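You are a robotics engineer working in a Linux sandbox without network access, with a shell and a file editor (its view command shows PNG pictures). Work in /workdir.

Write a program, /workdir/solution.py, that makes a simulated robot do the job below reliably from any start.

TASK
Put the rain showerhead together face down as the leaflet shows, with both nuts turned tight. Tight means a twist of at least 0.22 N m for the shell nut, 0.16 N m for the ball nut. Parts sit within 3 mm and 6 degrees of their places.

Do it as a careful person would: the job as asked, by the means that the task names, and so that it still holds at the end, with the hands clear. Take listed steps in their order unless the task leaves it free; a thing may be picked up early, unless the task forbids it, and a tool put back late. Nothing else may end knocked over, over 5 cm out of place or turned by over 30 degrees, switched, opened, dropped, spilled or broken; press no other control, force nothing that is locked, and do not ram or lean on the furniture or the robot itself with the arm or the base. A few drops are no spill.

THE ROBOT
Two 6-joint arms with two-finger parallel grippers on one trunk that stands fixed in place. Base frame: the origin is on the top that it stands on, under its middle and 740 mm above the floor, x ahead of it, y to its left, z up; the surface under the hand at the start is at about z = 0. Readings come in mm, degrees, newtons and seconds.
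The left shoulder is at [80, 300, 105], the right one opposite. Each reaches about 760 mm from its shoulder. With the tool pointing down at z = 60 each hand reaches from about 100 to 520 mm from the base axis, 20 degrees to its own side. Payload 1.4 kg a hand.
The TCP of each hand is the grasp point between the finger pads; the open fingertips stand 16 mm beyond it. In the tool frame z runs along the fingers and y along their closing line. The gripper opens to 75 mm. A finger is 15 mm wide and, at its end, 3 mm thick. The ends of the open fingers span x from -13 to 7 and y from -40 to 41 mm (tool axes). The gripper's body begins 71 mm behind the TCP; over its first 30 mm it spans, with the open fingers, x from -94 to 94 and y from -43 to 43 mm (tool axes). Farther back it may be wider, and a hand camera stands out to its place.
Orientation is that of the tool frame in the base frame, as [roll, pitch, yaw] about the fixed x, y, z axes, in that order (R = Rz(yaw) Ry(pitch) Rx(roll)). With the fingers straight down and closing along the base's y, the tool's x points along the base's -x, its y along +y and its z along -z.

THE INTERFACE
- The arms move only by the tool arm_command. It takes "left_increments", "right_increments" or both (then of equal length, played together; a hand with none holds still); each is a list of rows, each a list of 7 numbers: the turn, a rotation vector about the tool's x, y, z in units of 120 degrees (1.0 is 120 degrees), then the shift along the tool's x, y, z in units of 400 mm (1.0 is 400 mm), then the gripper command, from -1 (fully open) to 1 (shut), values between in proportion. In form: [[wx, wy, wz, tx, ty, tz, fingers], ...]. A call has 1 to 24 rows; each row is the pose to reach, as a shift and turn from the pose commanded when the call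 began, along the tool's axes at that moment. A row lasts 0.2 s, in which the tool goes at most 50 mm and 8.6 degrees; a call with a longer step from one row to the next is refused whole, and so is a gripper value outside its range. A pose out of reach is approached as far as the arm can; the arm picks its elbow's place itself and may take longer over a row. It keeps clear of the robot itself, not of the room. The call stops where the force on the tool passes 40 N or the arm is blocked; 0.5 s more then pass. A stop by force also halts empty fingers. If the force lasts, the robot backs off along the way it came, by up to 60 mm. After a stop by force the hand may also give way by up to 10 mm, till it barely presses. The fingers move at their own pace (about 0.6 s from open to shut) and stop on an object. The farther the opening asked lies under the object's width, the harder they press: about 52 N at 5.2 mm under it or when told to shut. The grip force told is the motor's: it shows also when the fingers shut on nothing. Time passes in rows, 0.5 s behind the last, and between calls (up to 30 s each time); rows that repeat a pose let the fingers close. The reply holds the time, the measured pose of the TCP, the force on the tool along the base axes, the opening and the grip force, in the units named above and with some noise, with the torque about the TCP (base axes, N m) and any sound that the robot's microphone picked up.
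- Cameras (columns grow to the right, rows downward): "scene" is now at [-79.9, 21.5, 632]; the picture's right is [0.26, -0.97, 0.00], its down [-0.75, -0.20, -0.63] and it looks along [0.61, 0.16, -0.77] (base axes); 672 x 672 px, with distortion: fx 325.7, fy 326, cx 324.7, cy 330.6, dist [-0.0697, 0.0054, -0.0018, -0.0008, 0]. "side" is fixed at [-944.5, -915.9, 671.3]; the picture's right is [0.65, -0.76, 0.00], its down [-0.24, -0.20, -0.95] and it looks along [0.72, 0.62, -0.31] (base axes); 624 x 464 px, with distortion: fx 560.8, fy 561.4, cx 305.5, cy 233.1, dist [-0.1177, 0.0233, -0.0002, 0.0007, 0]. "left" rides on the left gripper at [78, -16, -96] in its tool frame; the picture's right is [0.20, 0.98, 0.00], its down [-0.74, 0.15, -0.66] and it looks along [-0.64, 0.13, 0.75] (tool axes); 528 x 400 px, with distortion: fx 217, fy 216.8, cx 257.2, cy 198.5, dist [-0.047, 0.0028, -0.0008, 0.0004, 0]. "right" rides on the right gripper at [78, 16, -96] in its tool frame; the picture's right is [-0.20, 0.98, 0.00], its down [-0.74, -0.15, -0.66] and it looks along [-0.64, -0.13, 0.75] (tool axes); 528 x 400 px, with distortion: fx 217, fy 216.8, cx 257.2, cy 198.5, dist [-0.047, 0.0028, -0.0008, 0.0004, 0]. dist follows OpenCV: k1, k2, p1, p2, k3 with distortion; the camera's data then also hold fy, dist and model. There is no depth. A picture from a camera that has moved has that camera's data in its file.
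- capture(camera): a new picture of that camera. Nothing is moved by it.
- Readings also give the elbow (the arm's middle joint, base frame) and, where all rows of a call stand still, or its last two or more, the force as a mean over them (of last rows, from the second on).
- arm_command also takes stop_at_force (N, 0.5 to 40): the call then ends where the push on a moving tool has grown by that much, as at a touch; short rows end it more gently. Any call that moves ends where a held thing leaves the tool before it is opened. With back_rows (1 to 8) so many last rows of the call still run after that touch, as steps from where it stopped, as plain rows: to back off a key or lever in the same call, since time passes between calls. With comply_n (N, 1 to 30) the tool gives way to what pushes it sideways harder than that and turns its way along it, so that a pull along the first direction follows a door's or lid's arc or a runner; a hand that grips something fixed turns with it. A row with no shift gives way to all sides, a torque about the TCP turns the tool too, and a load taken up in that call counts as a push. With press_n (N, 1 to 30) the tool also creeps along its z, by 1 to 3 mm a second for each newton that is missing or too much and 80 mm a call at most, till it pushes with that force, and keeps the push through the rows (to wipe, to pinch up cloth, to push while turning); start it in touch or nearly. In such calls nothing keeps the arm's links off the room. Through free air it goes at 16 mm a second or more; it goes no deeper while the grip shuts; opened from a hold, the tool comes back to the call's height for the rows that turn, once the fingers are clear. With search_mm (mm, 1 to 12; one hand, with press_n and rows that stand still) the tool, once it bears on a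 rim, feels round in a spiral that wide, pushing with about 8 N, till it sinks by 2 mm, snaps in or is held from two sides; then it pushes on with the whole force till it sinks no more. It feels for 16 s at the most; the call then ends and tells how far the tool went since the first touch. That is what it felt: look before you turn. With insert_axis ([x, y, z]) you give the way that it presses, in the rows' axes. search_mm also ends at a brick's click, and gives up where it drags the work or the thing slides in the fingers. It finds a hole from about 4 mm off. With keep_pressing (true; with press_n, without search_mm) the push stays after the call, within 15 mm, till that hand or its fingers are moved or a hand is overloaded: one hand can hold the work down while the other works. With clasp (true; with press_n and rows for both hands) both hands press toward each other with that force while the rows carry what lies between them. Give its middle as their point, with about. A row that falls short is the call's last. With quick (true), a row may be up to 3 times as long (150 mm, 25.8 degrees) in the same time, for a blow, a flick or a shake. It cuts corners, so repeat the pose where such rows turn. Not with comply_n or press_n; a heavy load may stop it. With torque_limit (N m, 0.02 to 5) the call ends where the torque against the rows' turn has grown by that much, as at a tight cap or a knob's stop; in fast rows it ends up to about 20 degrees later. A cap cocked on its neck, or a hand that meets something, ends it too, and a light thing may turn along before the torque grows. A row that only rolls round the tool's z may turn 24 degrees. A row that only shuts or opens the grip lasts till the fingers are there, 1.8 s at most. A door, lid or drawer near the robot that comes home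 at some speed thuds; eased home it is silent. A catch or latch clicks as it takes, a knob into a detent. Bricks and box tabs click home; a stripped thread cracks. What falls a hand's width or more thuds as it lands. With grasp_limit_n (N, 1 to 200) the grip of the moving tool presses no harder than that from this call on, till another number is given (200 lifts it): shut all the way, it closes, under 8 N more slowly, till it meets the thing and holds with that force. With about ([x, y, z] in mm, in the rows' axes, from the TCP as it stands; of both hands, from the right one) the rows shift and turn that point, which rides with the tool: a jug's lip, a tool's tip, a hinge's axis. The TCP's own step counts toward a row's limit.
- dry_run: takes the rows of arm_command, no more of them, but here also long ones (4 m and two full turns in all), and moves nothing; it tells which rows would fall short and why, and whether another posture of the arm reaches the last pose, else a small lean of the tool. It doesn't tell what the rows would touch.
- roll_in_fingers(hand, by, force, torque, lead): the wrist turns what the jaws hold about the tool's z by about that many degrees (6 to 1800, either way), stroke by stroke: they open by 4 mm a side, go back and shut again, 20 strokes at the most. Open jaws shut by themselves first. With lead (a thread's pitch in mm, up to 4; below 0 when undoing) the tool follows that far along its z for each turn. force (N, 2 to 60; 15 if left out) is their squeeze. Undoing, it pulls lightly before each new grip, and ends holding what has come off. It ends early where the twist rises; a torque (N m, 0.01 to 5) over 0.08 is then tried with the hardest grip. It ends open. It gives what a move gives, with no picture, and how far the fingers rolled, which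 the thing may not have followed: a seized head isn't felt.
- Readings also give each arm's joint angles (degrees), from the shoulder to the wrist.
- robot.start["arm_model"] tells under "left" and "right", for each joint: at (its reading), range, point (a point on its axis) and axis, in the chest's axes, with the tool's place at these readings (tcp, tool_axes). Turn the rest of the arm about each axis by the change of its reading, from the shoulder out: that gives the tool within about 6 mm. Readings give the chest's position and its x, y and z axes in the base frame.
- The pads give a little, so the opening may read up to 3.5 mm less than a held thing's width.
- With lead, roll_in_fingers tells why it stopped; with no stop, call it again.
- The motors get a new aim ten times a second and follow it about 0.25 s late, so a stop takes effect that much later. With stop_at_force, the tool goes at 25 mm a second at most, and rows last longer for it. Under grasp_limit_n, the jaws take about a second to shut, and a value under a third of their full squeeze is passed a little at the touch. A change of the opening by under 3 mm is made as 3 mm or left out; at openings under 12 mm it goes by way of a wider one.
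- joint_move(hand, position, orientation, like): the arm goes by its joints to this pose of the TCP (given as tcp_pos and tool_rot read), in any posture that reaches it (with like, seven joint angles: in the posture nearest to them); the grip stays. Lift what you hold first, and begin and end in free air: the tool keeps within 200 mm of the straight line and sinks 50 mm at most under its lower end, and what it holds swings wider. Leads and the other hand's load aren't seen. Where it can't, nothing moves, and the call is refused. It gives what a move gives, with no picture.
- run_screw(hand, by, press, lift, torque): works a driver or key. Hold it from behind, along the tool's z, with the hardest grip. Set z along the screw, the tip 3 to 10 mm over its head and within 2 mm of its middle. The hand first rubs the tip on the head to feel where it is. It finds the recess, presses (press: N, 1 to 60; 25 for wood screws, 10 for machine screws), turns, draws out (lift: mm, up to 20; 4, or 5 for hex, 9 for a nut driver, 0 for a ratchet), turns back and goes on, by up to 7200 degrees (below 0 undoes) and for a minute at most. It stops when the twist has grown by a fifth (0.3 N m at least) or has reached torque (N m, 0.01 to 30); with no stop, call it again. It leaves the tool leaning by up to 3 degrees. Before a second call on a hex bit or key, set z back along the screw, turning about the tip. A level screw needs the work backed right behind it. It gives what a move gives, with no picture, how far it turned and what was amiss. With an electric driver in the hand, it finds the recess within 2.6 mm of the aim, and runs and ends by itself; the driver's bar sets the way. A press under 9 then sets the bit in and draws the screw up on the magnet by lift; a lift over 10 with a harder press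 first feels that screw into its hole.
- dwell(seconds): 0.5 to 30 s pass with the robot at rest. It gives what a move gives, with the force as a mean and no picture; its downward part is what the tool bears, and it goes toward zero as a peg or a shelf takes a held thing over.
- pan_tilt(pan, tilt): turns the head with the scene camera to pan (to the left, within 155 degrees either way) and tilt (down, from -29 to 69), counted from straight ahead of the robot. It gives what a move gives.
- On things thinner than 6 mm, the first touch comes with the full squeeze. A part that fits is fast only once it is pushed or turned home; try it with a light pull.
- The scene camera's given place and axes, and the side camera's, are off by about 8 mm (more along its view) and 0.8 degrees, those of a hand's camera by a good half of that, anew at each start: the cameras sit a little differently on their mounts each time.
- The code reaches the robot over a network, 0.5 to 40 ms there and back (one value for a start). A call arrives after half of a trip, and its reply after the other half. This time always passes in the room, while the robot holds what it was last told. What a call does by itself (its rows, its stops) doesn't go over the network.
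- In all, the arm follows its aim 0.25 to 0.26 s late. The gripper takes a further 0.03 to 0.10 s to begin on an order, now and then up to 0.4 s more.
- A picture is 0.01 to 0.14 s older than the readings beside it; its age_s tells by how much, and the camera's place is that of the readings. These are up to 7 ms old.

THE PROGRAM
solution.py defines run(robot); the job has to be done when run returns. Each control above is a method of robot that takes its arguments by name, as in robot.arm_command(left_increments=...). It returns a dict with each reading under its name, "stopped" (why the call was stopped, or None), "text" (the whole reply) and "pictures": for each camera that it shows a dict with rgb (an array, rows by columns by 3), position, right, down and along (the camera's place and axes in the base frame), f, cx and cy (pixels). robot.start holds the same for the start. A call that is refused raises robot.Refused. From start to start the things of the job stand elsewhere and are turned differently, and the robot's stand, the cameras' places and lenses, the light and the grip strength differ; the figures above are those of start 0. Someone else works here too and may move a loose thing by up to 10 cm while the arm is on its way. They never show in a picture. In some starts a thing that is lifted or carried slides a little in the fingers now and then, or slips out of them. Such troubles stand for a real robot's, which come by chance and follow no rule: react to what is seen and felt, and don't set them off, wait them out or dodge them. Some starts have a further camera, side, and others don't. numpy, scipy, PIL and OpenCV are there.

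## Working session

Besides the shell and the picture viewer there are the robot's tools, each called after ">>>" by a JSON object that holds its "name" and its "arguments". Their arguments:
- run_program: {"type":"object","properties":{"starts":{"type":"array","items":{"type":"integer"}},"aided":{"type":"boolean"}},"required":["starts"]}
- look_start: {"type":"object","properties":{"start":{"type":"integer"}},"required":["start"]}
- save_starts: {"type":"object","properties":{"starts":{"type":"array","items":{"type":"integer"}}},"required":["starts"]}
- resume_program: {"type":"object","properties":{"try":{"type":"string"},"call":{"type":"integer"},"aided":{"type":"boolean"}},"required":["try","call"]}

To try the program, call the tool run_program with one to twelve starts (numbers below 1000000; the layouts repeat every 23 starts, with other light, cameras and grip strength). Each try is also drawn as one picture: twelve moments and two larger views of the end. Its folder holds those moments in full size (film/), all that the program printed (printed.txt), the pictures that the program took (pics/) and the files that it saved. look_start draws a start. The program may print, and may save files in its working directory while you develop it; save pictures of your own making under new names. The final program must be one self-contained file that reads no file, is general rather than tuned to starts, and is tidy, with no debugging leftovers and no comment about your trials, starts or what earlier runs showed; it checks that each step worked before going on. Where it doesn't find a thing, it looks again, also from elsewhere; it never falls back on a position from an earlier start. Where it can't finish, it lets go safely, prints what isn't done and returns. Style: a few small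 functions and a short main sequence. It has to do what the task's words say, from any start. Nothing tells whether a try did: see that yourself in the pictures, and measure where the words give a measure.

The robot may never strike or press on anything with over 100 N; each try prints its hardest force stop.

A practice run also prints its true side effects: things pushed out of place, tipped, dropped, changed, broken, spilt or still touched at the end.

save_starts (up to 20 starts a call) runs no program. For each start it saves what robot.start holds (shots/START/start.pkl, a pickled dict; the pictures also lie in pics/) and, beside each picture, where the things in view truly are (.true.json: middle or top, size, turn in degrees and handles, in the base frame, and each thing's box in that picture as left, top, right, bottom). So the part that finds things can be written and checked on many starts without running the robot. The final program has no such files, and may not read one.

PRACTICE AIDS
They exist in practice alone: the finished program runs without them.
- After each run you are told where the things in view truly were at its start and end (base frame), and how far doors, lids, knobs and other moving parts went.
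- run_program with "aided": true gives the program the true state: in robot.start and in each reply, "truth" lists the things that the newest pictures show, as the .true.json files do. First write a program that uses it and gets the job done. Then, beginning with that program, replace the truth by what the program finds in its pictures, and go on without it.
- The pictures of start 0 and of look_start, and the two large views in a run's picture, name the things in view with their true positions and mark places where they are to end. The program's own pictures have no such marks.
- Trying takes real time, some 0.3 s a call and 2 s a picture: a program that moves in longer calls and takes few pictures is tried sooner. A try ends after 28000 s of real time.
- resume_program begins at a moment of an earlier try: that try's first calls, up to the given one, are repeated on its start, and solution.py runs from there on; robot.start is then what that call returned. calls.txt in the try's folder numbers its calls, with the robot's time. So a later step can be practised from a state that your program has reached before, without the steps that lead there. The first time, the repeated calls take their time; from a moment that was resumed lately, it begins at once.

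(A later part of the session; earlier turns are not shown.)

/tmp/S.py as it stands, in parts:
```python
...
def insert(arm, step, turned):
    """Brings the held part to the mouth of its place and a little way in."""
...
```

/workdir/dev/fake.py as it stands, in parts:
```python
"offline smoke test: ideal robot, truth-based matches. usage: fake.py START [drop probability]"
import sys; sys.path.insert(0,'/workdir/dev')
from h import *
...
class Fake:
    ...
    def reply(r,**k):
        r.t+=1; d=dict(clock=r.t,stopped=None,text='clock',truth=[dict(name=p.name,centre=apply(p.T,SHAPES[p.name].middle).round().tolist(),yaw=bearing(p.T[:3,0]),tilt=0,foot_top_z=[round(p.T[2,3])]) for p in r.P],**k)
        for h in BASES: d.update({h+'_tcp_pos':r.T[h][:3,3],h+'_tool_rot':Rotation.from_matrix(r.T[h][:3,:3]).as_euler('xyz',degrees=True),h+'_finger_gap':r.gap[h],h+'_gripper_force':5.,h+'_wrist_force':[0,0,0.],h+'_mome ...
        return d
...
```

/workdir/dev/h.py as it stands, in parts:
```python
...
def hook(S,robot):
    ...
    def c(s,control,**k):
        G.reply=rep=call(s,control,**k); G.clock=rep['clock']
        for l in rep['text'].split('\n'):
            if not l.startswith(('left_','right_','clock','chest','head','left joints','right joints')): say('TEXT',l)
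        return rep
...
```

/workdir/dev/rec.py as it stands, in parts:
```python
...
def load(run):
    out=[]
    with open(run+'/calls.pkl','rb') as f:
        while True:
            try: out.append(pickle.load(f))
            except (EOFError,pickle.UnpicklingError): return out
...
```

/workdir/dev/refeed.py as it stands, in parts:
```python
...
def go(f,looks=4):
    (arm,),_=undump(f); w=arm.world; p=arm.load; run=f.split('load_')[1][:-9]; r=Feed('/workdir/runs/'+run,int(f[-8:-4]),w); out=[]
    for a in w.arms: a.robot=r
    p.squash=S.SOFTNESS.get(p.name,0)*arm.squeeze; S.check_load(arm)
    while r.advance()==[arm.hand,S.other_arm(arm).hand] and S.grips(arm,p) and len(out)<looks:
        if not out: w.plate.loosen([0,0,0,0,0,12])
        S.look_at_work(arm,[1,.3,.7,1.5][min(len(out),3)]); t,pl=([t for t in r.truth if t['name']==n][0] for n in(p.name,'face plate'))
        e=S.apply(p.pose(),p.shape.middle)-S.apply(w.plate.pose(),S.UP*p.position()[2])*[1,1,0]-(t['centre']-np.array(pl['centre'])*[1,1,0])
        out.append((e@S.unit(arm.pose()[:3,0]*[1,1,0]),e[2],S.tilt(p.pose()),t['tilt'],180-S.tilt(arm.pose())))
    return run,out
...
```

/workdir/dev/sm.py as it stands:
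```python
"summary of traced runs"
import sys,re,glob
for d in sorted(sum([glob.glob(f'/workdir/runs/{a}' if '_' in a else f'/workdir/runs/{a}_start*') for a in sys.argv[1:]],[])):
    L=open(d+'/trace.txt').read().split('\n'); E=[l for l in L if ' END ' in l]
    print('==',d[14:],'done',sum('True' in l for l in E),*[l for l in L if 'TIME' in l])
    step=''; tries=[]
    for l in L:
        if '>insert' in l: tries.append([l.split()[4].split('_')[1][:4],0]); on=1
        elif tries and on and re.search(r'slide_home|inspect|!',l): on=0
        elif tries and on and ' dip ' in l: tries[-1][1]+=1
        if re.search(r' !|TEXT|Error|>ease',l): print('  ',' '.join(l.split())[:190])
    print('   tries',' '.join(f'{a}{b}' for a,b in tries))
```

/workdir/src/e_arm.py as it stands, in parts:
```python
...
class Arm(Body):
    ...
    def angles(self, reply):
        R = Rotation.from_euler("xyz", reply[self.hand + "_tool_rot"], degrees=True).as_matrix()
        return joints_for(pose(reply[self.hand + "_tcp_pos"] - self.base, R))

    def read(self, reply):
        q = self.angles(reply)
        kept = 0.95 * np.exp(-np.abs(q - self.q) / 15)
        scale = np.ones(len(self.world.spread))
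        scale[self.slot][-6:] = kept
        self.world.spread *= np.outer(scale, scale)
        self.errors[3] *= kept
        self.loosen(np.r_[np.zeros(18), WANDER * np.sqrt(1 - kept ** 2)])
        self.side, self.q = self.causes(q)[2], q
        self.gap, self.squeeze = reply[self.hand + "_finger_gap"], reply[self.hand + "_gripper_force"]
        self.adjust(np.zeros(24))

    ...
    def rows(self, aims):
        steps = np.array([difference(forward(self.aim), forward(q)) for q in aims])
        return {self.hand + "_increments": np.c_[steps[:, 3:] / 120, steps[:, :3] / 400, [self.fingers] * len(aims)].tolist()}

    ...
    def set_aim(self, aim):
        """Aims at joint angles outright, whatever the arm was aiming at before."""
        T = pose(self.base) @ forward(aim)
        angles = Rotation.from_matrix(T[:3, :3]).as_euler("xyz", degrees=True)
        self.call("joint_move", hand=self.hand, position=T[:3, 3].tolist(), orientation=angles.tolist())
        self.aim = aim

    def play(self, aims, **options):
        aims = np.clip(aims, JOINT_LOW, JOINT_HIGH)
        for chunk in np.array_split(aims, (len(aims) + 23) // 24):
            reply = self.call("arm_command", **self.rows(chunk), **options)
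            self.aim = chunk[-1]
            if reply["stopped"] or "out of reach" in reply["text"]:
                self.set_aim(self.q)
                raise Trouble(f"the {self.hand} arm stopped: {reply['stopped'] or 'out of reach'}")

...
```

```bash
cd /workdir && cp -r src bak/src_048 && cd dev && python sm.py 048 | cut -c1-200 | grep -v "nowhere\|not at its place"
```

```text
== 048_start42 done 7 1369 1374 TIME real 1693.01 cpu 152.08
   267 299 TEXT left hand out of reach, approached as far as the arm can: row 2 (row 2: the arm would meet the other arm; short by 4.0 mm and 1.0 degrees)
   268 300 !dip Trouble('the left arm stopped: out of reach')
   396 410 TEXT left hand out of reach, approached as far as the arm can: row 5 (row 5: the arm would meet the robot's body; short by 9.0 mm and 1.0 degrees)
   397 410 !poise Trouble('the left arm stopped: out of reach')
   572 589 TEXT stopped in row 5 (left hand): the held thing left the tool; the commanded pose is now the measured one
   573 590 !travel Trouble('the left arm stopped: stopped in row 5 (left hand): the held thing left the tool; the commanded pose is now the measured one')
   1074 1084 !take_hold Trouble('the spreader disc is not where it was')
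   tries ring1 pad5 pad1 pad1 pad1 pad1 pad1 pad1
== 048_start46 done 16 1154 1390 TIME real 2653.54 cpu 94.63
   783 922 !insert Trouble('the flow limiter sits too high in the fingers')
   890 1044 !take_hold Trouble('the ball joint is not where it was')
   903 1058 !take_hold Trouble('the ball joint is not where it was')
   tries ring3 pad1 pad1 pad1 pad1 pad1 pad1 disc2 seal1 shel1 nut1 limi1 limi1 seat1 join1 nut1 stra1
== 048_start47 done 16  952 1185 TIME real 2292.32 cpu 83.59
   tries ring1 pad1 pad1 pad1 pad1 pad1 pad1 disc1 seal1 shel1 nut1 limi1 seat1 join1 nut1 stra1
== 048_start48 done 16  973 1224 TIME real 2361.56 cpu 83.53
   tries ring3 pad1 pad1 pad1 pad1 pad1 pad1 disc1 seal1 shel1 nut1 limi1 seat1 join1 nut1 stra1
== 048_start49 done 16  957 1212 TIME real 2307.00 cpu 86.79
   714 886 !take_hold Trouble('the ball seat is not where it was')
   tries ring1 pad1 pad1 pad1 pad1 pad1 pad1 disc1 seal1 shel1 nut1 limi1 seat1 join1 nut1 stra1
== 048_start50 done 16 1093 1318 TIME real 2487.47 cpu 83.68
   528 542 !take_hold Trouble('the stem seal is not where it was')
   547 560 TEXT stops so far: 1, the hardest at 40 N
   547 560 TEXT stopped in row 2 (right hand): the force on the tool passed its limit at 40 N (the readings are from after the stop); the commanded pose is now the measured one
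   548 561 TEXT stops so far: 1, the hardest at 40 N
   548 561 !shut Trouble('the right arm stopped: stopped in row 2 (right hand): the force on the tool passed its limit at 40 N (the readings are from after the stop); the commanded pose is now 
   549 562 TEXT stops so far: 1, the hardest at 40 N
   550 563 TEXT stops so far: 1, the hardest at 40 N
   551 565 TEXT stops so far: 1, the hardest at 40 N
   553 568 TEXT stops so far: 1, the hardest at 40 N
   558 572 TEXT stops so far: 1, the hardest at 40 N
   559 573 TEXT stops so far: 1, the hardest at 40 N
   561 575 TEXT stops so far: 1, the hardest at 40 N
   563 576 TEXT stops so far: 1, the hardest at 40 N
   564 577 TEXT stops so far: 1, the hardest at 40 N
   565 578 TEXT stops so far: 1, the hardest at 40 N
   566 580 TEXT stops so far: 1, the hardest at 40 N
   567 581 TEXT stops so far: 1, the hardest at 40 N
   569 587 TEXT stops so far: 1, the hardest at 40 N
   571 590 TEXT stops so far: 1, the hardest at 40 N
   574 592 TEXT stops so far: 1, the hardest at 40 N
   575 593 TEXT stops so far: 1, the hardest at 40 N
   578 595 TEXT stops so far: 1, the hardest at 40 N
   579 596 TEXT stops so far: 1, the hardest at 40 N
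   580 597 TEXT stops so far: 1, the hardest at 40 N
   583 599 TEXT stops so far: 1, the hardest at 40 N
   584 601 TEXT stops so far: 1, the hardest at 40 N
   588 607 TEXT stops so far: 1, the hardest at 40 N
   589 609 TEXT stops so far: 1, the hardest at 40 N
   591 612 TEXT stops so far: 1, the hardest at 40 N
   594 613 TEXT stops so far: 1, the hardest at 40 N
   595 614 TEXT stops so far: 1, the hardest at 40 N
   596 618 TEXT stops so far: 1, the hardest at 40 N
   597 620 TEXT stops so far: 1, the hardest at 40 N
   598 621 TEXT stops so far: 1, the hardest at 40 N
   599 622 TEXT stops so far: 1, the hardest at 40 N
   600 623 TEXT stops so far: 1, the hardest at 40 N
   606 631 TEXT stops so far: 1, the hardest at 40 N
   607 634 TEXT stops so far: 1, the hardest at 40 N
   608 634 TEXT stops so far: 1, the hardest at 40 N
   610 636 TEXT stops so far: 1, the hardest at 40 N
   612 637 TEXT stops so far: 1, the hardest at 40 N
   613 638 TEXT stops so far: 1, the hardest at 40 N
   614 640 TEXT stops so far: 1, the hardest at 40 N
   615 641 TEXT stops so far: 1, the hardest at 40 N
   616 642 TEXT stops so far: 1, the hardest at 40 N
   617 644 TEXT stops so far: 1, the hardest at 40 N
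   618 645 TEXT stops so far: 1, the hardest at 40 N
   619 646 TEXT stops so far: 1, the hardest at 40 N
   620 647 TEXT stops so far: 1, the hardest at 40 N
   621 649 TEXT stops so far: 1, the hardest at 40 N
   622 650 TEXT stops so far: 1, the hardest at 40 N
   623 651 TEXT stops so far: 1, the hardest at 40 N
   624 653 TEXT stops so far: 1, the hardest at 40 N
   625 654 TEXT stops so far: 1, the hardest at 40 N
   626 656 TEXT stops so far: 1, the hardest at 40 N
   629 659 TEXT stops so far: 1, the hardest at 40 N
   630 662 TEXT stops so far: 1, the hardest at 40 N
   632 665 TEXT stops so far: 1, the hardest at 40 N
   635 667 TEXT stops so far: 1, the hardest at 40 N
   636 668 TEXT stops so far: 1, the hardest at 40 N
   639 670 TEXT stops so far: 1, the hardest at 40 N
   640 671 TEXT stops so far: 1, the hardest at 40 N
   641 672 TEXT stops so far: 1, the hardest at 40 N
   642 673 TEXT stops so far: 1, the hardest at 40 N
   643 674 TEXT stops so far: 1, the hardest at 40 N
   644 676 TEXT stops so far: 1, the hardest at 40 N
   645 677 TEXT stops so far: 1, the hardest at 40 N
   646 678 TEXT stops so far: 1, the hardest at 40 N
   647 679 TEXT stops so far: 1, the hardest at 40 N
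   648 680 TEXT stops so far: 1, the hardest at 40 N
   649 681 TEXT stops so far: 1, the hardest at 40 N
   650 682 TEXT stops so far: 1, the hardest at 40 N
   651 684 TEXT stops so far: 1, the hardest at 40 N
   652 685 TEXT stops so far: 1, the hardest at 40 N
   653 686 TEXT stops so far: 1, the hardest at 40 N
   656 688 TEXT stops so far: 1, the hardest at 40 N
   659 691 TEXT stops so far: 1, the hardest at 40 N
   660 692 TEXT stops so far: 1, the hardest at 40 N
   661 694 TEXT stops so far: 1, the hardest at 40 N
   662 695 TEXT stops so far: 1, the hardest at 40 N
   663 696 TEXT stops so far: 1, the hardest at 40 N
   667 702 TEXT stops so far: 1, the hardest at 40 N
   669 707 TEXT stops so far: 1, the hardest at 40 N
   670 708 TEXT stops so far: 1, the hardest at 40 N
   672 710 TEXT stops so far: 1, the hardest at 40 N
   674 712 TEXT stops so far: 1, the hardest at 40 N
   675 713 TEXT stops so far: 1, the hardest at 40 N
   676 715 TEXT stops so far: 1, the hardest at 40 N
   677 716 TEXT stops so far: 1, the hardest at 40 N
   680 720 TEXT stops so far: 1, the hardest at 40 N
   681 723 TEXT stops so far: 1, the hardest at 40 N
   683 726 TEXT stops so far: 1, the hardest at 40 N
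   686 728 TEXT stops so far: 1, the hardest at 40 N
   689 730 TEXT stops so far: 1, the hardest at 40 N
   690 731 TEXT stops so far: 1, the hardest at 40 N
   691 732 TEXT stops so far: 1, the hardest at 40 N
   692 733 TEXT stops so far: 1, the hardest at 40 N
   693 734 TEXT stops so far: 1, the hardest at 40 N
   694 735 TEXT stops so far: 1, the hardest at 40 N
   695 736 TEXT stops so far: 1, the hardest at 40 N
   696 738 TEXT stops so far: 1, the hardest at 40 N
   697 739 TEXT stops so far: 1, the hardest at 40 N
   700 741 TEXT stops so far: 1, the hardest at 40 N
   701 743 TEXT stops so far: 1, the hardest at 40 N
   702 744 TEXT stops so far: 1, the hardest at 40 N
   703 746 TEXT stops so far: 1, the hardest at 40 N
   704 747 TEXT stops so far: 1, the hardest at 40 N
   708 752 TEXT stops so far: 1, the hardest at 40 N
   709 754 TEXT stops so far: 1, the hardest at 40 N
   710 758 TEXT stops so far: 1, the hardest at 40 N
   712 760 TEXT stops so far: 1, the hardest at 40 N
   713 761 TEXT stops so far: 1, the hardest at 40 N
   714 762 TEXT stops so far: 1, the hardest at 40 N
   715 764 TEXT stops so far: 1, the hardest at 40 N
   716 766 TEXT stops so far: 1, the hardest at 40 N
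   717 768 TEXT stops so far: 1, the hardest at 40 N
   718 771 TEXT stops so far: 1, the hardest at 40 N
   719 772 TEXT stops so far: 1, the hardest at 40 N
   720 773 TEXT stops so far: 1, the hardest at 40 N
   721 778 TEXT stops so far: 1, the hardest at 40 N
   723 779 TEXT stops so far: 1, the hardest at 40 N
   724 780 TEXT stops so far: 1, the hardest at 40 N
   725 782 TEXT stops so far: 1, the hardest at 40 N
   726 784 TEXT stops so far: 1, the hardest at 40 N
   727 786 TEXT stops so far: 1, the hardest at 40 N
   728 788 TEXT stops so far: 1, the hardest at 40 N
   729 790 TEXT stops so far: 1, the hardest at 40 N
   730 792 TEXT stops so far: 1, the hardest at 40 N
   731 793 TEXT stops so far: 1, the hardest at 40 N
   732 798 TEXT stops so far: 1, the hardest at 40 N
   734 799 TEXT stops so far: 1, the hardest at 40 N
   735 800 TEXT stops so far: 1, the hardest at 40 N
   736 801 TEXT stops so far: 1, the hardest at 40 N
   737 803 TEXT stops so far: 1, the hardest at 40 N
   738 805 TEXT stops so far: 1, the hardest at 40 N
   739 807 TEXT stops so far: 1, the hardest at 40 N
   740 809 TEXT stops so far: 1, the hardest at 40 N
   741 811 TEXT stops so far: 1, the hardest at 40 N
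   742 812 TEXT stops so far: 1, the hardest at 40 N
   743 814 TEXT stops so far: 1, the hardest at 40 N
   744 819 TEXT stops so far: 1, the hardest at 40 N
   746 820 TEXT stops so far: 1, the hardest at 40 N
   747 822 TEXT stops so far: 1, the hardest at 40 N
   748 823 TEXT stops so far: 1, the hardest at 40 N
   749 826 TEXT stops so far: 1, the hardest at 40 N
   750 828 TEXT stops so far: 1, the hardest at 40 N
   751 830 TEXT stops so far: 1, the hardest at 40 N
   752 831 TEXT stops so far: 1, the hardest at 40 N
   753 832 TEXT stops so far: 1, the hardest at 40 N
   754 838 TEXT stops so far: 1, the hardest at 40 N
   756 839 TEXT stops so far: 1, the hardest at 40 N
   757 841 TEXT stops so far: 1, the hardest at 40 N
   758 843 TEXT stops so far: 1, the hardest at 40 N
   759 845 TEXT stops so far: 1, the hardest at 40 N
   760 848 TEXT stops so far: 1, the hardest at 40 N
   761 849 TEXT stops so far: 1, the hardest at 40 N
   762 850 TEXT stops so far: 1, the hardest at 40 N
   763 855 TEXT stops so far: 1, the hardest at 40 N
   765 856 TEXT stops so far: 1, the hardest at 40 N
   766 858 TEXT stops so far: 1, the hardest at 40 N
   767 860 TEXT stops so far: 1, the hardest at 40 N
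   768 862 TEXT stops so far: 1, the hardest at 40 N
   769 864 TEXT stops so far: 1, the hardest at 40 N
   770 866 TEXT stops so far: 1, the hardest at 40 N
   771 868 TEXT stops so far: 1, the hardest at 40 N
   772 869 TEXT stops so far: 1, the hardest at 40 N
   773 874 TEXT stops so far: 1, the hardest at 40 N
   775 876 TEXT stops so far: 1, the hardest at 40 N
   776 877 TEXT stops so far: 1, the hardest at 40 N
   777 880 TEXT stops so far: 1, the hardest at 40 N
   778 882 TEXT stops so far: 1, the hardest at 40 N
   779 884 TEXT stops so far: 1, the hardest at 40 N
   780 885 TEXT stops so far: 1, the hardest at 40 N
   781 886 TEXT stops so far: 1, the hardest at 40 N
   782 891 TEXT stops so far: 1, the hardest at 40 N
   784 893 TEXT stops so far: 1, the hardest at 40 N
   785 895 TEXT stops so far: 1, the hardest at 40 N
   786 897 TEXT stops so far: 1, the hardest at 40 N
   787 899 TEXT stops so far: 1, the hardest at 40 N
   788 900 TEXT stops so far: 1, the hardest at 40 N
   789 901 TEXT stops so far: 1, the hardest at 40 N
   790 904 TEXT stops so far: 1, the hardest at 40 N
   791 905 TEXT stops so far: 1, the hardest at 40 N
   793 908 TEXT stops so far: 1, the hardest at 40 N
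   798 913 TEXT stops so far: 1, the hardest at 40 N
   800 916 TEXT stops so far: 1, the hardest at 40 N
   801 917 TEXT stops so far: 1, the hardest at 40 N
   803 919 TEXT stops so far: 1, the hardest at 40 N
   805 921 TEXT stops so far: 1, the hardest at 40 N
   806 923 TEXT stops so far: 1, the hardest at 40 N
   807 925 TEXT stops so far: 1, the hardest at 40 N
   810 928 TEXT stops so far: 1, the hardest at 40 N
   812 932 TEXT stops so far: 1, the hardest at 40 N
   815 933 TEXT stops so far: 1, the hardest at 40 N
   818 935 TEXT stops so far: 1, the hardest at 40 N
   819 936 TEXT stops so far: 1, the hardest at 40 N
   820 938 TEXT stops so far: 1, the hardest at 40 N
   821 939 TEXT stops so far: 1, the hardest at 40 N
   822 940 TEXT stops so far: 1, the hardest at 40 N
   823 942 TEXT stops so far: 1, the hardest at 40 N
   824 943 TEXT stops so far: 1, the hardest at 40 N
   825 944 TEXT stops so far: 1, the hardest at 40 N
   826 946 TEXT stops so far: 1, the hardest at 40 N
   827 947 TEXT stops so far: 1, the hardest at 40 N
   828 948 TEXT stops so far: 1, the hardest at 40 N
   829 950 TEXT stops so far: 1, the hardest at 40 N
   830 951 TEXT stops so far: 1, the hardest at 40 N
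   831 952 TEXT stops so far: 1, the hardest at 40 N
   832 954 TEXT stops so far: 1, the hardest at 40 N
   835 956 TEXT stops so far: 1, the hardest at 40 N
   836 957 TEXT stops so far: 1, the hardest at 40 N
   837 958 TEXT stops so far: 1, the hardest at 40 N
   838 960 TEXT stops so far: 1, the hardest at 40 N
   839 961 TEXT stops so far: 1, the hardest at 40 N
   843 965 TEXT stops so far: 1, the hardest at 40 N
   844 970 TEXT stops so far: 1, the hardest at 40 N
   845 973 TEXT stops so far: 1, the hardest at 40 N
   847 975 TEXT stops so far: 1, the hardest at 40 N
   848 976 TEXT stops so far: 1, the hardest at 40 N
   849 978 TEXT stops so far: 1, the hardest at 40 N
   850 979 TEXT stops so far: 1, the hardest at 40 N
   852 980 TEXT stops so far: 1, the hardest at 40 N
   853 982 TEXT stops so far: 1, the hardest at 40 N
   854 983 TEXT stops so far: 1, the hardest at 40 N
   855 985 TEXT stops so far: 1, the hardest at 40 N
   856 986 TEXT stops so far: 1, the hardest at 40 N
   857 988 TEXT stops so far: 1, the hardest at 40 N
   858 990 TEXT stops so far: 1, the hardest at 40 N
   859 992 TEXT stops so far: 1, the hardest at 40 N
   862 997 TEXT stops so far: 1, the hardest at 40 N
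   863 1001 TEXT stops so far: 1, the hardest at 40 N
   865 1004 TEXT stops so far: 1, the hardest at 40 N
   868 1006 TEXT stops so far: 1, the hardest at 40 N
   871 1007 TEXT stops so far: 1, the hardest at 40 N
   872 1008 TEXT stops so far: 1, the hardest at 40 N
   873 1010 TEXT stops so far: 1, the hardest at 40 N
   874 1011 TEXT stops so far: 1, the hardest at 40 N
   875 1012 TEXT stops so far: 1, the hardest at 40 N
   876 1013 TEXT stops so far: 1, the hardest at 40 N
   877 1014 TEXT stops so far: 1, the hardest at 40 N
   880 1016 TEXT stops so far: 1, the hardest at 40 N
   881 1018 TEXT stops so far: 1, the hardest at 40 N
< truncated lines 266-811 >
...N
   736 837 TEXT stops so far: 1, the hardest at 40 N
   737 838 TEXT stops so far: 1, the hardest at 40 N
   738 843 TEXT stops so far: 1, the hardest at 40 N
   740 845 TEXT stops so far: 1, the hardest at 40 N
   741 846 TEXT stops so far: 1, the hardest at 40 N
   742 848 TEXT stops so far: 1, the hardest at 40 N
   743 850 TEXT stops so far: 1, the hardest at 40 N
   744 852 TEXT stops so far: 1, the hardest at 40 N
   745 854 TEXT stops so far: 1, the hardest at 40 N
   746 855 TEXT stops so far: 1, the hardest at 40 N
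   747 856 TEXT stops so far: 1, the hardest at 40 N
   748 858 TEXT stops so far: 1, the hardest at 40 N
   750 861 TEXT stops so far: 1, the hardest at 40 N
   754 866 TEXT stops so far: 1, the hardest at 40 N
   755 870 TEXT stops so far: 1, the hardest at 40 N
   756 871 TEXT stops so far: 1, the hardest at 40 N
   758 872 TEXT stops so far: 1, the hardest at 40 N
   760 874 TEXT stops so far: 1, the hardest at 40 N
   761 875 TEXT stops so far: 1, the hardest at 40 N
   762 876 TEXT stops so far: 1, the hardest at 40 N
   763 877 TEXT stops so far: 1, the hardest at 40 N
   764 878 TEXT stops so far: 1, the hardest at 40 N
   765 880 TEXT stops so far: 1, the hardest at 40 N
   766 881 TEXT stops so far: 1, the hardest at 40 N
   767 884 TEXT stops so far: 1, the hardest at 40 N
   768 885 TEXT stops so far: 1, the hardest at 40 N
   772 890 TEXT stops so far: 1, the hardest at 40 N
   774 893 TEXT stops so far: 1, the hardest at 40 N
   777 895 TEXT stops so far: 1, the hardest at 40 N
   780 897 TEXT stops so far: 1, the hardest at 40 N
   781 898 TEXT stops so far: 1, the hardest at 40 N
   782 899 TEXT stops so far: 1, the hardest at 40 N
   783 900 TEXT stops so far: 1, the hardest at 40 N
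   784 901 TEXT stops so far: 1, the hardest at 40 N
   785 902 TEXT stops so far: 1, the hardest at 40 N
   786 904 TEXT stops so far: 1, the hardest at 40 N
   787 905 TEXT stops so far: 1, the hardest at 40 N
   788 907 TEXT stops so far: 1, the hardest at 40 N
   789 908 TEXT stops so far: 1, the hardest at 40 N
   792 910 TEXT stops so far: 1, the hardest at 40 N
   795 912 TEXT stops so far: 1, the hardest at 40 N
   796 913 TEXT stops so far: 1, the hardest at 40 N
   797 914 TEXT stops so far: 1, the hardest at 40 N
   798 916 TEXT stops so far: 1, the hardest at 40 N
   799 917 TEXT stops so far: 1, the hardest at 40 N
   800 919 TEXT stops so far: 1, the hardest at 40 N
   801 920 TEXT stops so far: 1, the hardest at 40 N
   804 922 TEXT stops so far: 1, the hardest at 40 N
   807 924 TEXT stops so far: 1, the hardest at 40 N
   808 925 TEXT stops so far: 1, the hardest at 40 N
   809 926 TEXT stops so far: 1, the hardest at 40 N
   810 928 TEXT stops so far: 1, the hardest at 40 N
   811 929 TEXT stops so far: 1, the hardest at 40 N
   812 930 TEXT stops so far: 1, the hardest at 40 N
   813 931 TEXT stops so far: 1, the hardest at 40 N
   816 933 TEXT stops so far: 1, the hardest at 40 N
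   817 935 TEXT stops so far: 1, the hardest at 40 N
   818 936 TEXT stops so far: 1, the hardest at 40 N
   819 937 TEXT stops so far: 1, the hardest at 40 N
   820 939 TEXT stops so far: 1, the hardest at 40 N
   851 943 TEXT stops so far: 1, the hardest at 40 N
   855 947 TEXT stops so far: 1, the hardest at 40 N
   856 950 TEXT stops so far: 1, the hardest at 40 N
   857 951 TEXT stops so far: 1, the hardest at 40 N
   859 953 TEXT stops so far: 1, the hardest at 40 N
   861 954 TEXT stops so far: 1, the hardest at 40 N
   862 956 TEXT stops so far: 1, the hardest at 40 N
   863 958 TEXT stops so far: 1, the hardest at 40 N
   864 960 TEXT stops so far: 1, the hardest at 40 N
   867 963 TEXT stops so far: 1, the hardest at 40 N
   869 966 TEXT stops so far: 1, the hardest at 40 N
   872 968 TEXT stops so far: 1, the hardest at 40 N
   875 969 TEXT stops so far: 1, the hardest at 40 N
   876 970 TEXT stops so far: 1, the hardest at 40 N
   877 971 TEXT stops so far: 1, the hardest at 40 N
   878 973 TEXT stops so far: 1, the hardest at 40 N
   881 975 TEXT stops so far: 1, the hardest at 40 N
   882 976 TEXT stops so far: 1, the hardest at 40 N
   883 977 TEXT stops so far: 1, the hardest at 40 N
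   884 979 TEXT stops so far: 1, the hardest at 40 N
   888 982 TEXT stops so far: 1, the hardest at 40 N
   889 985 TEXT stops so far: 1, the hardest at 40 N
   890 988 TEXT stops so far: 1, the hardest at 40 N
   891 989 TEXT stops so far: 1, the hardest at 40 N
   892 990 TEXT stops so far: 1, the hardest at 40 N
   894 992 TEXT stops so far: 1, the hardest at 40 N
   895 993 TEXT stops so far: 1, the hardest at 40 N
   897 995 TEXT stops so far: 1, the hardest at 40 N
   898 996 TEXT stops so far: 1, the hardest at 40 N
   899 997 TEXT stops so far: 1, the hardest at 40 N
   900 998 TEXT stops so far: 1, the hardest at 40 N
   901 1000 TEXT stops so far: 1, the hardest at 40 N
   902 1001 TEXT stops so far: 1, the hardest at 40 N
   903 1002 TEXT stops so far: 1, the hardest at 40 N
   904 1003 TEXT stops so far: 1, the hardest at 40 N
   905 1005 TEXT stops so far: 1, the hardest at 40 N
   906 1006 TEXT stops so far: 1, the hardest at 40 N
   907 1007 TEXT stops so far: 1, the hardest at 40 N
   908 1008 TEXT stops so far: 1, the hardest at 40 N
   909 1011 TEXT stops so far: 1, the hardest at 40 N
   910 1012 TEXT stops so far: 1, the hardest at 40 N
   912 1017 TEXT stops so far: 1, the hardest at 40 N
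   913 1021 TEXT stops so far: 1, the hardest at 40 N
   915 1024 TEXT stops so far: 1, the hardest at 40 N
   918 1026 TEXT stops so far: 1, the hardest at 40 N
   919 1028 TEXT stops so far: 1, the hardest at 40 N
   922 1029 TEXT stops so far: 1, the hardest at 40 N
   923 1030 TEXT stops so far: 1, the hardest at 40 N
   924 1032 TEXT stops so far: 1, the hardest at 40 N
   925 1033 TEXT stops so far: 1, the hardest at 40 N
   928 1035 TEXT stops so far: 1, the hardest at 40 N
   929 1036 TEXT stops so far: 1, the hardest at 40 N
   930 1037 TEXT stops so far: 1, the hardest at 40 N
   931 1039 TEXT stops so far: 1, the hardest at 40 N
   935 1043 TEXT stops so far: 1, the hardest at 40 N
   938 1047 TEXT stops so far: 1, the hardest at 40 N
   939 1050 TEXT stops so far: 1, the hardest at 40 N
   941 1054 TEXT stops so far: 1, the hardest at 40 N
   943 1056 TEXT stops so far: 1, the hardest at 40 N
   944 1057 TEXT stops so far: 1, the hardest at 40 N
   945 1058 TEXT stops so far: 1, the hardest at 40 N
   946 1063 TEXT stops so far: 1, the hardest at 40 N
   947 1064 TEXT stops so far: 1, the hardest at 40 N
   948 1066 TEXT stops so far: 1, the hardest at 40 N
   950 1070 TEXT stops so far: 1, the hardest at 40 N
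   955 1074 TEXT stops so far: 1, the hardest at 40 N
   956 1076 TEXT stops so far: 1, the hardest at 40 N
   958 1078 TEXT stops so far: 1, the hardest at 40 N
   960 1079 TEXT stops so far: 1, the hardest at 40 N
   961 1080 TEXT stops so far: 1, the hardest at 40 N
   962 1082 TEXT stops so far: 1, the hardest at 40 N
   963 1083 TEXT stops so far: 1, the hardest at 40 N
   964 1084 TEXT stops so far: 1, the hardest at 40 N
   966 1088 TEXT stops so far: 1, the hardest at 40 N
   967 1091 TEXT stops so far: 1, the hardest at 40 N
   969 1093 TEXT stops so far: 1, the hardest at 40 N
   970 1094 TEXT stops so far: 1, the hardest at 40 N
   971 1095 TEXT stops so far: 1, the hardest at 40 N
   972 1098 TEXT stops so far: 1, the hardest at 40 N
   974 1100 TEXT stops so far: 1, the hardest at 40 N
   975 1101 TEXT stops so far: 1, the hardest at 40 N
   977 1103 TEXT stops so far: 1, the hardest at 40 N
   979 1104 TEXT stops so far: 1, the hardest at 40 N
   980 1106 TEXT stops so far: 1, the hardest at 40 N
   981 1107 TEXT stops so far: 1, the hardest at 40 N
   982 1108 TEXT stops so far: 1, the hardest at 40 N
   984 1112 TEXT stops so far: 1, the hardest at 40 N
   985 1115 TEXT stops so far: 1, the hardest at 40 N
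   987 1118 TEXT stops so far: 1, the hardest at 40 N
   990 1120 TEXT stops so far: 1, the hardest at 40 N
   993 1121 TEXT stops so far: 1, the hardest at 40 N
   994 1122 TEXT stops so far: 1, the hardest at 40 N
   995 1123 TEXT stops so far: 1, the hardest at 40 N
   996 1124 TEXT stops so far: 1, the hardest at 40 N
   997 1126 TEXT stops so far: 1, the hardest at 40 N
   998 1127 TEXT stops so far: 1, the hardest at 40 N
   1001 1129 TEXT stops so far: 1, the hardest at 40 N
   1004 1131 TEXT stops so far: 1, the hardest at 40 N
   1005 1133 TEXT stops so far: 1, the hardest at 40 N
   1006 1134 TEXT stops so far: 1, the hardest at 40 N
   1007 1135 TEXT stops so far: 1, the hardest at 40 N
   1008 1137 TEXT stops so far: 1, the hardest at 40 N
   1012 1143 TEXT stops so far: 1, the hardest at 40 N
   1013 1144 TEXT stops so far: 1, the hardest at 40 N
   1014 1146 TEXT stops so far: 1, the hardest at 40 N
   1015 1147 TEXT stops so far: 1, the hardest at 40 N
   1016 1150 TEXT stops so far: 1, the hardest at 40 N
   1018 1152 TEXT stops so far: 1, the hardest at 40 N
   1019 1153 TEXT stops so far: 1, the hardest at 40 N
   1020 1155 TEXT stops so far: 1, the hardest at 40 N
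   1021 1156 TEXT stops so far: 1, the hardest at 40 N
   1022 1158 TEXT stops so far: 1, the hardest at 40 N
   1023 1160 TEXT stops so far: 1, the hardest at 40 N
   1024 1163 TEXT stops so far: 1, the hardest at 40 N
   1025 1164 TEXT stops so far: 1, the hardest at 40 N
   1026 1165 TEXT stops so far: 1, the hardest at 40 N
   1027 1170 TEXT stops so far: 1, the hardest at 40 N
   1029 1172 TEXT stops so far: 1, the hardest at 40 N
   1030 1173 TEXT stops so far: 1, the hardest at 40 N
   1031 1174 TEXT stops so far: 1, the hardest at 40 N
   1032 1176 TEXT stops so far: 1, the hardest at 40 N
   1033 1178 TEXT stops so far: 1, the hardest at 40 N
   1034 1180 TEXT stops so far: 1, the hardest at 40 N
   1035 1182 TEXT stops so far: 1, the hardest at 40 N
   1036 1184 TEXT stops so far: 1, the hardest at 40 N
   1037 1185 TEXT stops so far: 1, the hardest at 40 N
   1038 1190 TEXT stops so far: 1, the hardest at 40 N
   1040 1191 TEXT stops so far: 1, the hardest at 40 N
   1041 1193 TEXT stops so far: 1, the hardest at 40 N
   1042 1194 TEXT stops so far: 1, the hardest at 40 N
   1043 1196 TEXT stops so far: 1, the hardest at 40 N
   1044 1198 TEXT stops so far: 1, the hardest at 40 N
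   1045 1201 TEXT stops so far: 1, the hardest at 40 N
   1046 1202 TEXT stops so far: 1, the hardest at 40 N
   1047 1203 TEXT stops so far: 1, the hardest at 40 N
   1048 1208 TEXT stops so far: 1, the hardest at 40 N
   1050 1209 TEXT stops so far: 1, the hardest at 40 N
   1051 1211 TEXT stops so far: 1, the hardest at 40 N
   1052 1212 TEXT stops so far: 1, the hardest at 40 N
   1053 1214 TEXT stops so far: 1, the hardest at 40 N
   1054 1217 TEXT stops so far: 1, the hardest at 40 N
   1055 1219 TEXT stops so far: 1, the hardest at 40 N
   1056 1220 TEXT stops so far: 1, the hardest at 40 N
   1057 1221 TEXT stops so far: 1, the hardest at 40 N
   1058 1226 TEXT stops so far: 1, the hardest at 40 N
   1060 1228 TEXT stops so far: 1, the hardest at 40 N
   1061 1229 TEXT stops so far: 1, the hardest at 40 N
   1062 1230 TEXT stops so far: 1, the hardest at 40 N
   1063 1233 TEXT stops so far: 1, the hardest at 40 N
   1064 1235 TEXT stops so far: 1, the hardest at 40 N
   1065 1237 TEXT stops so far: 1, the hardest at 40 N
   1066 1238 TEXT stops so far: 1, the hardest at 40 N
   1067 1239 TEXT stops so far: 1, the hardest at 40 N
   1068 1244 TEXT stops so far: 1, the hardest at 40 N
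   1070 1246 TEXT stops so far: 1, the hardest at 40 N
   1071 1247 TEXT stops so far: 1, the hardest at 40 N
   1072 1248 TEXT stops so far: 1, the hardest at 40 N
   1073 1250 TEXT stops so far: 1, the hardest at 40 N
   1074 1252 TEXT stops so far: 1, the hardest at 40 N
   1075 1254 TEXT stops so far: 1, the hardest at 40 N
   1076 1256 TEXT stops so far: 1, the hardest at 40 N
   1077 1258 TEXT stops so far: 1, the hardest at 40 N
   1078 1259 TEXT stops so far: 1, the hardest at 40 N
   1079 1261 TEXT stops so far: 1, the hardest at 40 N
   1080 1264 TEXT stops so far: 1, the hardest at 40 N
   1081 1265 TEXT stops so far: 1, the hardest at 40 N
   1083 1267 TEXT stops so far: 1, the hardest at 40 N
   1087 1273 TEXT stops so far: 1, the hardest at 40 N
   1088 1278 TEXT stops so far: 1, the hardest at 40 N
   1089 1282 TEXT stops so far: 1, the hardest at 40 N
   1090 1282 TEXT stops so far: 1, the hardest at 40 N
   1091 1283 TEXT stops so far: 1, the hardest at 40 N
   1093 1285 TEXT stops so far: 1, the hardest at 40 N
   1095 1286 TEXT stops so far: 1, the hardest at 40 N
   1096 1288 TEXT stops so far: 1, the hardest at 40 N
   1097 1289 TEXT stops so far: 1, the hardest at 40 N
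   1098 1291 TEXT stops so far: 1, the hardest at 40 N
   1099 1293 TEXT stops so far: 1, the hardest at 40 N
   1100 1295 TEXT stops so far: 1, the hardest at 40 N
   1101 1296 TEXT stops so far: 1, the hardest at 40 N
   1103 1299 TEXT stops so far: 1, the hardest at 40 N
   1104 1303 TEXT stops so far: 1, the hardest at 40 N
   1106 1304 TEXT stops so far: 1, the hardest at 40 N
   1107 1306 TEXT stops so far: 1, the hardest at 40 N
   1108 1307 TEXT stops so far: 1, the hardest at 40 N
   1109 1309 TEXT stops so far: 1, the hardest at 40 N
   1111 1311 TEXT stops so far: 1, the hardest at 40 N
   1112 1312 TEXT stops so far: 1, the hardest at 40 N
   1114 1314 TEXT stops so far: 1, the hardest at 40 N
   1116 1315 TEXT stops so far: 1, the hardest at 40 N
   1117 1316 TEXT stops so far: 1, the hardest at 40 N
   1118 1319 TEXT stops so far: 1, the hardest at 40 N
   1119 1320 TEXT stops so far: 1, the hardest at 40 N
   1121 1324 TEXT stops so far: 1, the hardest at 40 N
   1122 1328 TEXT stops so far: 1, the hardest at 40 N
   1124 1330 TEXT stops so far: 1, the hardest at 40 N
   1127 1332 TEXT stops so far: 1, the hardest at 40 N
   1128 1334 TEXT stops so far: 1, the hardest at 40 N
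   1129 1335 TEXT stops so far: 1, the hardest at 40 N
   1130 1336 TEXT stops so far: 1, the hardest at 40 N
   1133 1338 TEXT stops so far: 1, the hardest at 40 N
   1134 1339 TEXT stops so far: 1, the hardest at 40 N
   1135 1340 TEXT stops so far: 1, the hardest at 40 N
   1136 1341 TEXT stops so far: 1, the hardest at 40 N
   1137 1342 TEXT stops so far: 1, the hardest at 40 N
   1138 1343 TEXT stops so far: 1, the hardest at 40 N
   1139 1345 TEXT stops so far: 1, the hardest at 40 N
   1142 1347 TEXT stops so far: 1, the hardest at 40 N
   1143 1348 TEXT stops so far: 1, the hardest at 40 N
   1144 1349 TEXT stops so far: 1, the hardest at 40 N
   1145 1351 TEXT stops so far: 1, the hardest at 40 N
   1148 1353 TEXT stops so far: 1, the hardest at 40 N
   1150 1356 TEXT stops so far: 1, the hardest at 40 N
   1151 1357 TEXT stops so far: 1, the hardest at 40 N
   1153 1359 TEXT stops so far: 1, the hardest at 40 N
   tries ring1 pad1 pad1 pad1 pad1 pad1 pad1 disc1 seal1 shel1 nut1 limi3 seat1 join1 nut1 stra1
```

```bash
cd /workdir && sed -i "s/'left joints','right joints'))/'left joints','right joints','stops so far'))/" dev/h.py && sed -i '/stops so far/d' runs/048_start*/trace.txt && cd dev && python sm.py 048_start50 048_start51 048_start52 048_start53 048_start54 048_start60 | cut -c1-150 | head -40; ./T 048_50 538 548 170 | grep -v look
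```

```text
== 048_start50 done 16 1093 1318 TIME real 2487.47 cpu 83.68
   528 542 !take_hold Trouble('the stem seal is not where it was')
   547 560 TEXT stopped in row 2 (right hand): the force on the tool passed its limit at 40 N (the readings are from after the stop); the commanded po
   548 561 !shut Trouble('the right arm stopped: stopped in row 2 (right hand): the force on the tool passed its limit at 40 N (the readings are from 
   tries ring1 pad1 pad1 pad1 pad1 pad1 pad1 disc1 seal1 shel1 nut1 limi1 seat1 join1 nut1 stra1
== 048_start51 done 16 1002 1252 TIME real 2420.22 cpu 82.34
   579 668 TEXT stopped in row 4 (left hand): the held thing left the tool; the commanded pose is now the measured one
   580 668 !fit Trouble('the left arm stopped: stopped in row 4 (left hand): the held thing left the tool; the commanded pose is now the measured one'
   tries ring2 pad1 pad1 pad1 pad1 pad1 pad2 disc1 seal1 shel1 nut1 limi1 seat1 join1 nut1 stra1
== 048_start52 done 16 1049 1302 TIME real 2448.14 cpu 83.80
   tries ring4 pad1 pad1 pad1 pad1 pad1 pad1 disc1 seal1 shel1 nut1 limi1 seat1 join1 nut1 stra1
== 048_start53 done 16 1093 1322 TIME real 2449.71 cpu 87.81
   1029 1252 !take_hold Trouble('the inlet strainer is not where it was')
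   tries ring1 pad1 pad1 pad1 pad1 pad1 pad1 disc1 seal1 shel1 nut1 limi1 seat1 join1 nut1 stra1
== 048_start54 done 16  981 1216 TIME real 2385.32 cpu 87.42
   tries ring1 pad1 pad1 pad1 pad1 pad1 pad1 disc1 seal1 shel1 nut1 limi1 seat1 join1 nut1 stra1
== 048_start60 done 16 1155 1359 TIME real 2524.35 cpu 87.03
   86 97 TEXT stopped in row 1 (right hand): the force on the tool passed its limit at 40 N (the readings are from after the stop); the commanded pose
   87 98 !set_down Trouble('the right arm stopped: stopped in row 1 (right hand): the force on the tool passed its limit at 40 N (the readings are fro
   tries ring1 pad1 pad1 pad1 pad1 pad1 pad1 disc1 seal1 shel1 nut1 limi3 seat1 join1 nut1 stra1
 538 548 choose_grasp stem_seal (15,25,0,35,-10) . = (10.39,18.40,15,R) [1]
 538 548 >take_hold stem_seal (10.39,18.40,15,R)
 540 553 travel R [406. -201. 53.5] [2] [-1.2 -1. -2.3]
 546 559 dip R [406. -200.9 20.8] [1.2 15.4 16. ] = 0.93 [1] [0.9 0.4 0.3] [-2.8 -0.5 1.5] 
 547 560 TEXT stopped in row 2 (right hand): the force on the tool passed its limit at 40 N (the readings are from after the stop); the commanded pose is now the measured
 548 561 !shut Trouble('the right arm stopped: stopped in row 2 (right hand): the force on the tool passed its limit at 40 N (the readings are from after the stop); the c
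 548 561 >recover . stem_seal
```

```bash
cd /workdir/dev && cat > raw.py <<'E'
"raw.py RUN_S a b hand [part name]: readings and truth per call"
import sys; sys.path.insert(0,'/workdir/dev')
from rec import load
a,b=map(int,sys.argv[2:4]); h=dict(l='left',r='right')[sys.argv[4]]; name=' '.join(sys.argv[5:])
for e in load('/workdir/runs/'+sys.argv[1].replace('_','_start')):
    if a<=e['n']<=b and e['name'] in('arm_command','joint_move'):
        d=e['data']; r=d['reply']; A=d['args']
        if h+'_increments' in A or A.get('hand')==h:
            print(e['n'],len(A.get(h+'_increments',[])),r['clock'],r[h+'_tcp_pos'],'F',r[h+'_wrist_force'],'gap',r[h+'_finger_gap'],r[h+'_gripper_force'],*[([int(c) for c in t['centre']],t['tilt']) for t in r.get('truth') or [] if name and name in t['name'] and abs(t['centre'][0]-r[h+'_tcp_pos'][0])+abs(t['centre'][1]-r[h+'_tcp_pos'][1])<(60 if name=='pad' else 999)])
E
python raw.py 048_50 544 550 r seal; python raw.py 048_60 81 90 r jet; ./T 048_60 70 88 150 | grep -v look; grep -n "^547\|^86 " ../runs/048_start50/calls.txt ../runs/048_start60/calls.txt | cut -c1-200
```

```text
545 3 557.4 [406.3, -200.0, 24.4] F [0.4, 0.4, -1.4] gap 17.1 0.1 ([404, -186, 4], 0)
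546 5 558.9 [405.5, -200.2, 20.5] F [-2.8, -0.5, 1.5] gap 17.1 0.0 ([404, -186, 4], 0)
547 3 560.2 [406.6, -200.6, 23.2] F [-0.9, -0.5, 0.8] gap 4.3 40.5 ([402, -185, 6], 5)
548 0 561.0 [406.7, -200.9, 23.4] F [-0.2, -0.9, 0.3] gap 4.7 14.1 ([402, -185, 6], 5)
550 2 563.2 [406.8, -201.0, 23.4] F [0.3, 0.4, -0.1] gap 16.7 0.1 ([402, -185, 4], 0)
82 20 92.8 [251.4, -256.9, 53.9] F [0.3, 1.1, 2.6] gap 12.0 6.0 ([267, 175, 4], 0)
84 5 94.5 [255.7, -255.9, 36.2] F [0.2, -0.7, 2.7] gap 12.0 6.1 ([267, 175, 4], 0)
85 5 96.1 [254.0, -255.8, 30.6] F [-4.6, -0.7, 4.4] gap 12.1 6.8 ([267, 175, 4], 0)
86 2 96.8 [255.1, -255.9, 30.9] F [0.6, 0.5, -1.3] gap 16.9 0.0 ([267, 175, 4], 0)
87 0 97.5 [255.3, -256.1, 31.2] F [0.0, 0.0, -0.1] gap 16.0 0.1 ([267, 175, 4], 0)
89 2 99.6 [255.6, -255.3, 31.5] F [-0.9, 0.5, 0.5] gap 27.9 0.0 ([267, 175, 4], 0)
90 7 101.5 [255.3, -254.5, 76.1] F [0.5, -0.2, -3.8] gap 27.9 0.1 ([267, 175, 4], 0)
 71 79 travel R [299.2 -39.2 61.2] [2] [-3.6 -1.8 -0.2]
 77 84 dip R [299.1 -40.4 27.2] [1.2 0. 16. ] = 0.31 [1] [0.3 0.6 -0.3] [-2.3 -1.8 1.2] 
 78 87 shut R 6 [1] 12.00 6.30
 78 87 take_hold = R [11]
 80 88 load 0.67/2/55 0.68/2/55 0.68/2/55 [-0.1 -0.5 -0.1 -1.9 1.6 -0.1]
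 80 88 >set_down R [256.3 -261.8 0. ]
 82 93 travel R [253.1 -262.1 51.1] [2] [-1.5 -0.1 -1.7]
 83 93 load 0.74/2/54 [0.1 -0.1 -0.3 -0.3 -0.4 0. ]
 85 96 dip R [253.2 -262. 26.4] [3.7 -0.3 26.4] 2 = -0.22 [1] [-0.4 0.8 0.3] [-4.6 -0.7 4.4] nozzle pad: est [256.7 -261.5 9.5] tilt 0.5 true [258 -26
 86 97 TEXT stopped in row 1 (right hand): the force on the tool passed its limit at 40 N (the readings are from after the stop); the commanded pose i
 87 98 !set_down Trouble('the right arm stopped: stopped in row 1 (right hand): the force on the tool passed its limit at 40 N (the readings are from 
 87 98 >recover . jet_ring

../runs/048_start50/calls.txt:86:86 101.2 s dry_run
../runs/048_start50/calls.txt:547:547 560.2 s arm_command
../runs/048_start60/calls.txt:86:86 96.8 s arm_command
../runs/048_start60/calls.txt:547:547 567.2 s arm_command
```

```bash
cd /workdir/dev; ./T 048_42 196 268 215 | grep -v "look\|^ [0-9]* [0-9]* load" | cut -c1-215 | head -32; ./T 048_42 386 400 150 | grep -v look
```

```text
 200 236 dip L [251.6 -33.3 34.5] [3.8 -0.1 25.1] 8 = -0.07 [1] [-0.1 -0.5 -0.2] [-3.9 6.3 4.1] nozzle pad: est [251.4 -34.4 18.8] tilt 0.3 true [253 -42 19] y-62 t18
 202 238 press L [251.6 -33.3 34.5] [3.8 -0.1 25.1] 6 = 0.02 [2] [1.1 -0.4 -0.1] nozzle pad: est [251.7 -34.8 19.9] tilt 0.2 true [253 -42 19] y-62 t18
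 219 254 dip L [253.7 -35.5 33.4] [3.1 0.4 24.2] 8 = 1.75 [1] [1.7 -0.9 -0. ] [-4.2 5.7 4. ] nozzle pad: est [252.3 -35.4 20.6] tilt 0.2 true [254 -44 20] y-62 t19
 221 257 press L [253.7 -35.5 33.4] [3.1 0.4 24.2] 6 = 1.84 [2] [2.3 -1.1 -0.2] nozzle pad: est [252.1 -35.4 21.1] tilt 0.1 true [254 -43 20] y-62 t19
 237 272 dip L [251.6 -31.5 37.2] [-1.3 0.3 28.3] 8 = -4.56 [1] [-4.9 -0.6 -0.3] [-3.6 6.8 1.4] nozzle pad: est [250.1 -31.8 14.2] tilt 1.1 true [251 -38 17] y-61 t12
 251 284 dip L [251.5 -34.9 33.9] [-0.1 0.8 25. ] 8 = 3.33 [1] [3.5 0.3 -0.3] [-3.8 7.1 4.5] nozzle pad: est [250.2 -35. 22. ] tilt 0.4 true [251 -43 22] y-60 t10
 253 287 press L [251.5 -34.9 33.9] [-0.1 0.8 25. ] 6 = 3.42 [2] [4.4 0.1 -0.2] nozzle pad: est [250.4 -35. 22.9] tilt 0.4 true [251 -43 22] y-60 t10
 267 299 TEXT left hand out of reach, approached as far as the arm can: row 2 (row 2: the arm would meet the other arm; short by 4.0 mm and 1.0 degrees)
 268 300 !dip Trouble('the left arm stopped: out of reach')
 268 300 >recover . nozzle_pad

 393 407 travel L [77. 149.8 62.7] [13] [-0.1 1.7 0.1]
 396 410 TEXT left hand out of reach, approached as far as the arm can: row 5 (row 5: the arm would meet the robot's body; short by 9.0 mm and 1.0 deg
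 397 410 >recover . nozzle_pad
```

```bash
cd /workdir/dev && ./T 048_42 176 204 190 | cut -c1-170 | grep -v "dip\|press"; cat see.py | head -30; python see.py 048_start42 194:all 195:all 203:all 204:all
```

```text
 176 213 look L faplat:0.74/3 jering:0.75/2
 176 213 load 0.75/8/36 [0.2 -0.1 -0.4 -0.2 0.6 -0.1]
 177 213 look R faplat:0.50/1 jering:0.92/2 nopad:0.80/2
 177 213 >insert L nozzle_pad 0
 179 215 look L faplat:0.66/1 jering:0.61/0
 179 215 load 0.73/5/37 [-0.6 -0.2 -0.5 -0.3 1.3 -0.2]
 180 215 look R faplat:0.55/2 jering:0.92/1 nopad:0.76/1
 191 228 look L faplat:0.59/1 jering:0.65/0
 191 228 load 0.67/7/30 [0. -0.1 -0.3 -0.5 -3.2 1.7]
 192 228 look R faplat:0.55/1 jering:0.89/1 nopad:0.58/18
 194 229 look L faplat:0.59/2 jering:0.68/0
 194 229 load 0.59/6/34 0.89/20/34 0.75/2/18 [0.8 0. 0.2 0.4 -1.2 -0. ]
 195 229 look R faplat:0.52/1 jering:0.90/1 nopad:0.67/3
 203 238 look L faplat:0.60/0 jering:0.62/0
 203 238 load 0.66/9/36 [0.1 0.4 0.1 1.3 -2.7 1. ]
 204 238 look R faplat:0.51/1 jering:0.89/0 nopad:0.59/8

"usage: see.py RUN n[:name] ... -> m1.png ; overlays of the fits in the pictures of these calls"
import sys; sys.path.insert(0,'/workdir/dev')
from h import *
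from rec import load,pics
from plot import grid
S=module()
def crop(pic,fits,focus,size=400,pad=1.3,flip=True,dots=True):
    if focus:
        px=np.vstack([pic.marks(f[2],f[3])[0] for f in focus]); c=(px.min(0)+px.max(0))/2; z=size/(np.ptp(px,axis=0).max()*pad+10)
    else: c=pic.size/2; z=size/pic.size.max()
    s=-z if flip else z
    M=np.array([[s,0,size/2-s*c[0]],[0,s,size/2-s*c[1]]])
    im=cv2.warpAffine((255*np.clip(pic.rgb[...,::-1]/255,0,1)**.7).astype(np.uint8),M,(size,size),flags=cv2.INTER_CUBIC)
    for f in fits if dots else []:
        for u in pic.marks(f[2],f[3])[0]@M[:,:2].T+M[:,2]: cv2.circle(im,tuple(np.int32(u*16)),14,(0,255,0) if f[1] else (0,0,255),-1,cv2.LINE_AA,4)
    return im
if __name__=='__main__':
    run=sys.argv[1]; run=run if '/' in run else sorted(glob.glob(f'/workdir/runs/*{run}' if '_' in run else f'/workdir/runs/*_start{run}'))[-1]
    opt=dict(a.split('=') for a in sys.argv[2:] if '=' in a); A=[(a+':').split(':')[:2] for a in sys.argv[2:] if '=' not in a]; N={int(a) for a,_ in A}
    P={p['n']:p for p in pics(run,lambda n,t,c:n in N)}; F={}
    for e in load(run):
        if e['name']=='seen': F.setdefault(e['n'],[]).extend(e['data'])
    ims=[]
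    for n,name in A:
        p=P[int(n)]; fits=F.get(int(n),[]); pic=S.Picture(p['pic'])
        im=crop(pic,fits,[f for f in fits if name!='all' and name in f[0]],int(opt.get('size',400)),float(opt.get('pad',1.3)),p['cam']!='scene',int(opt.get('dots',1)))
        cv2.putText(im,f"{n} {p['cam']}",(3,15),0,.5,(0,255,255)); ims.append(im)
    cv2.imwrite('/workdir/m1.png',grid(ims,min(len(ims),int(opt.get('n',4)))))
```

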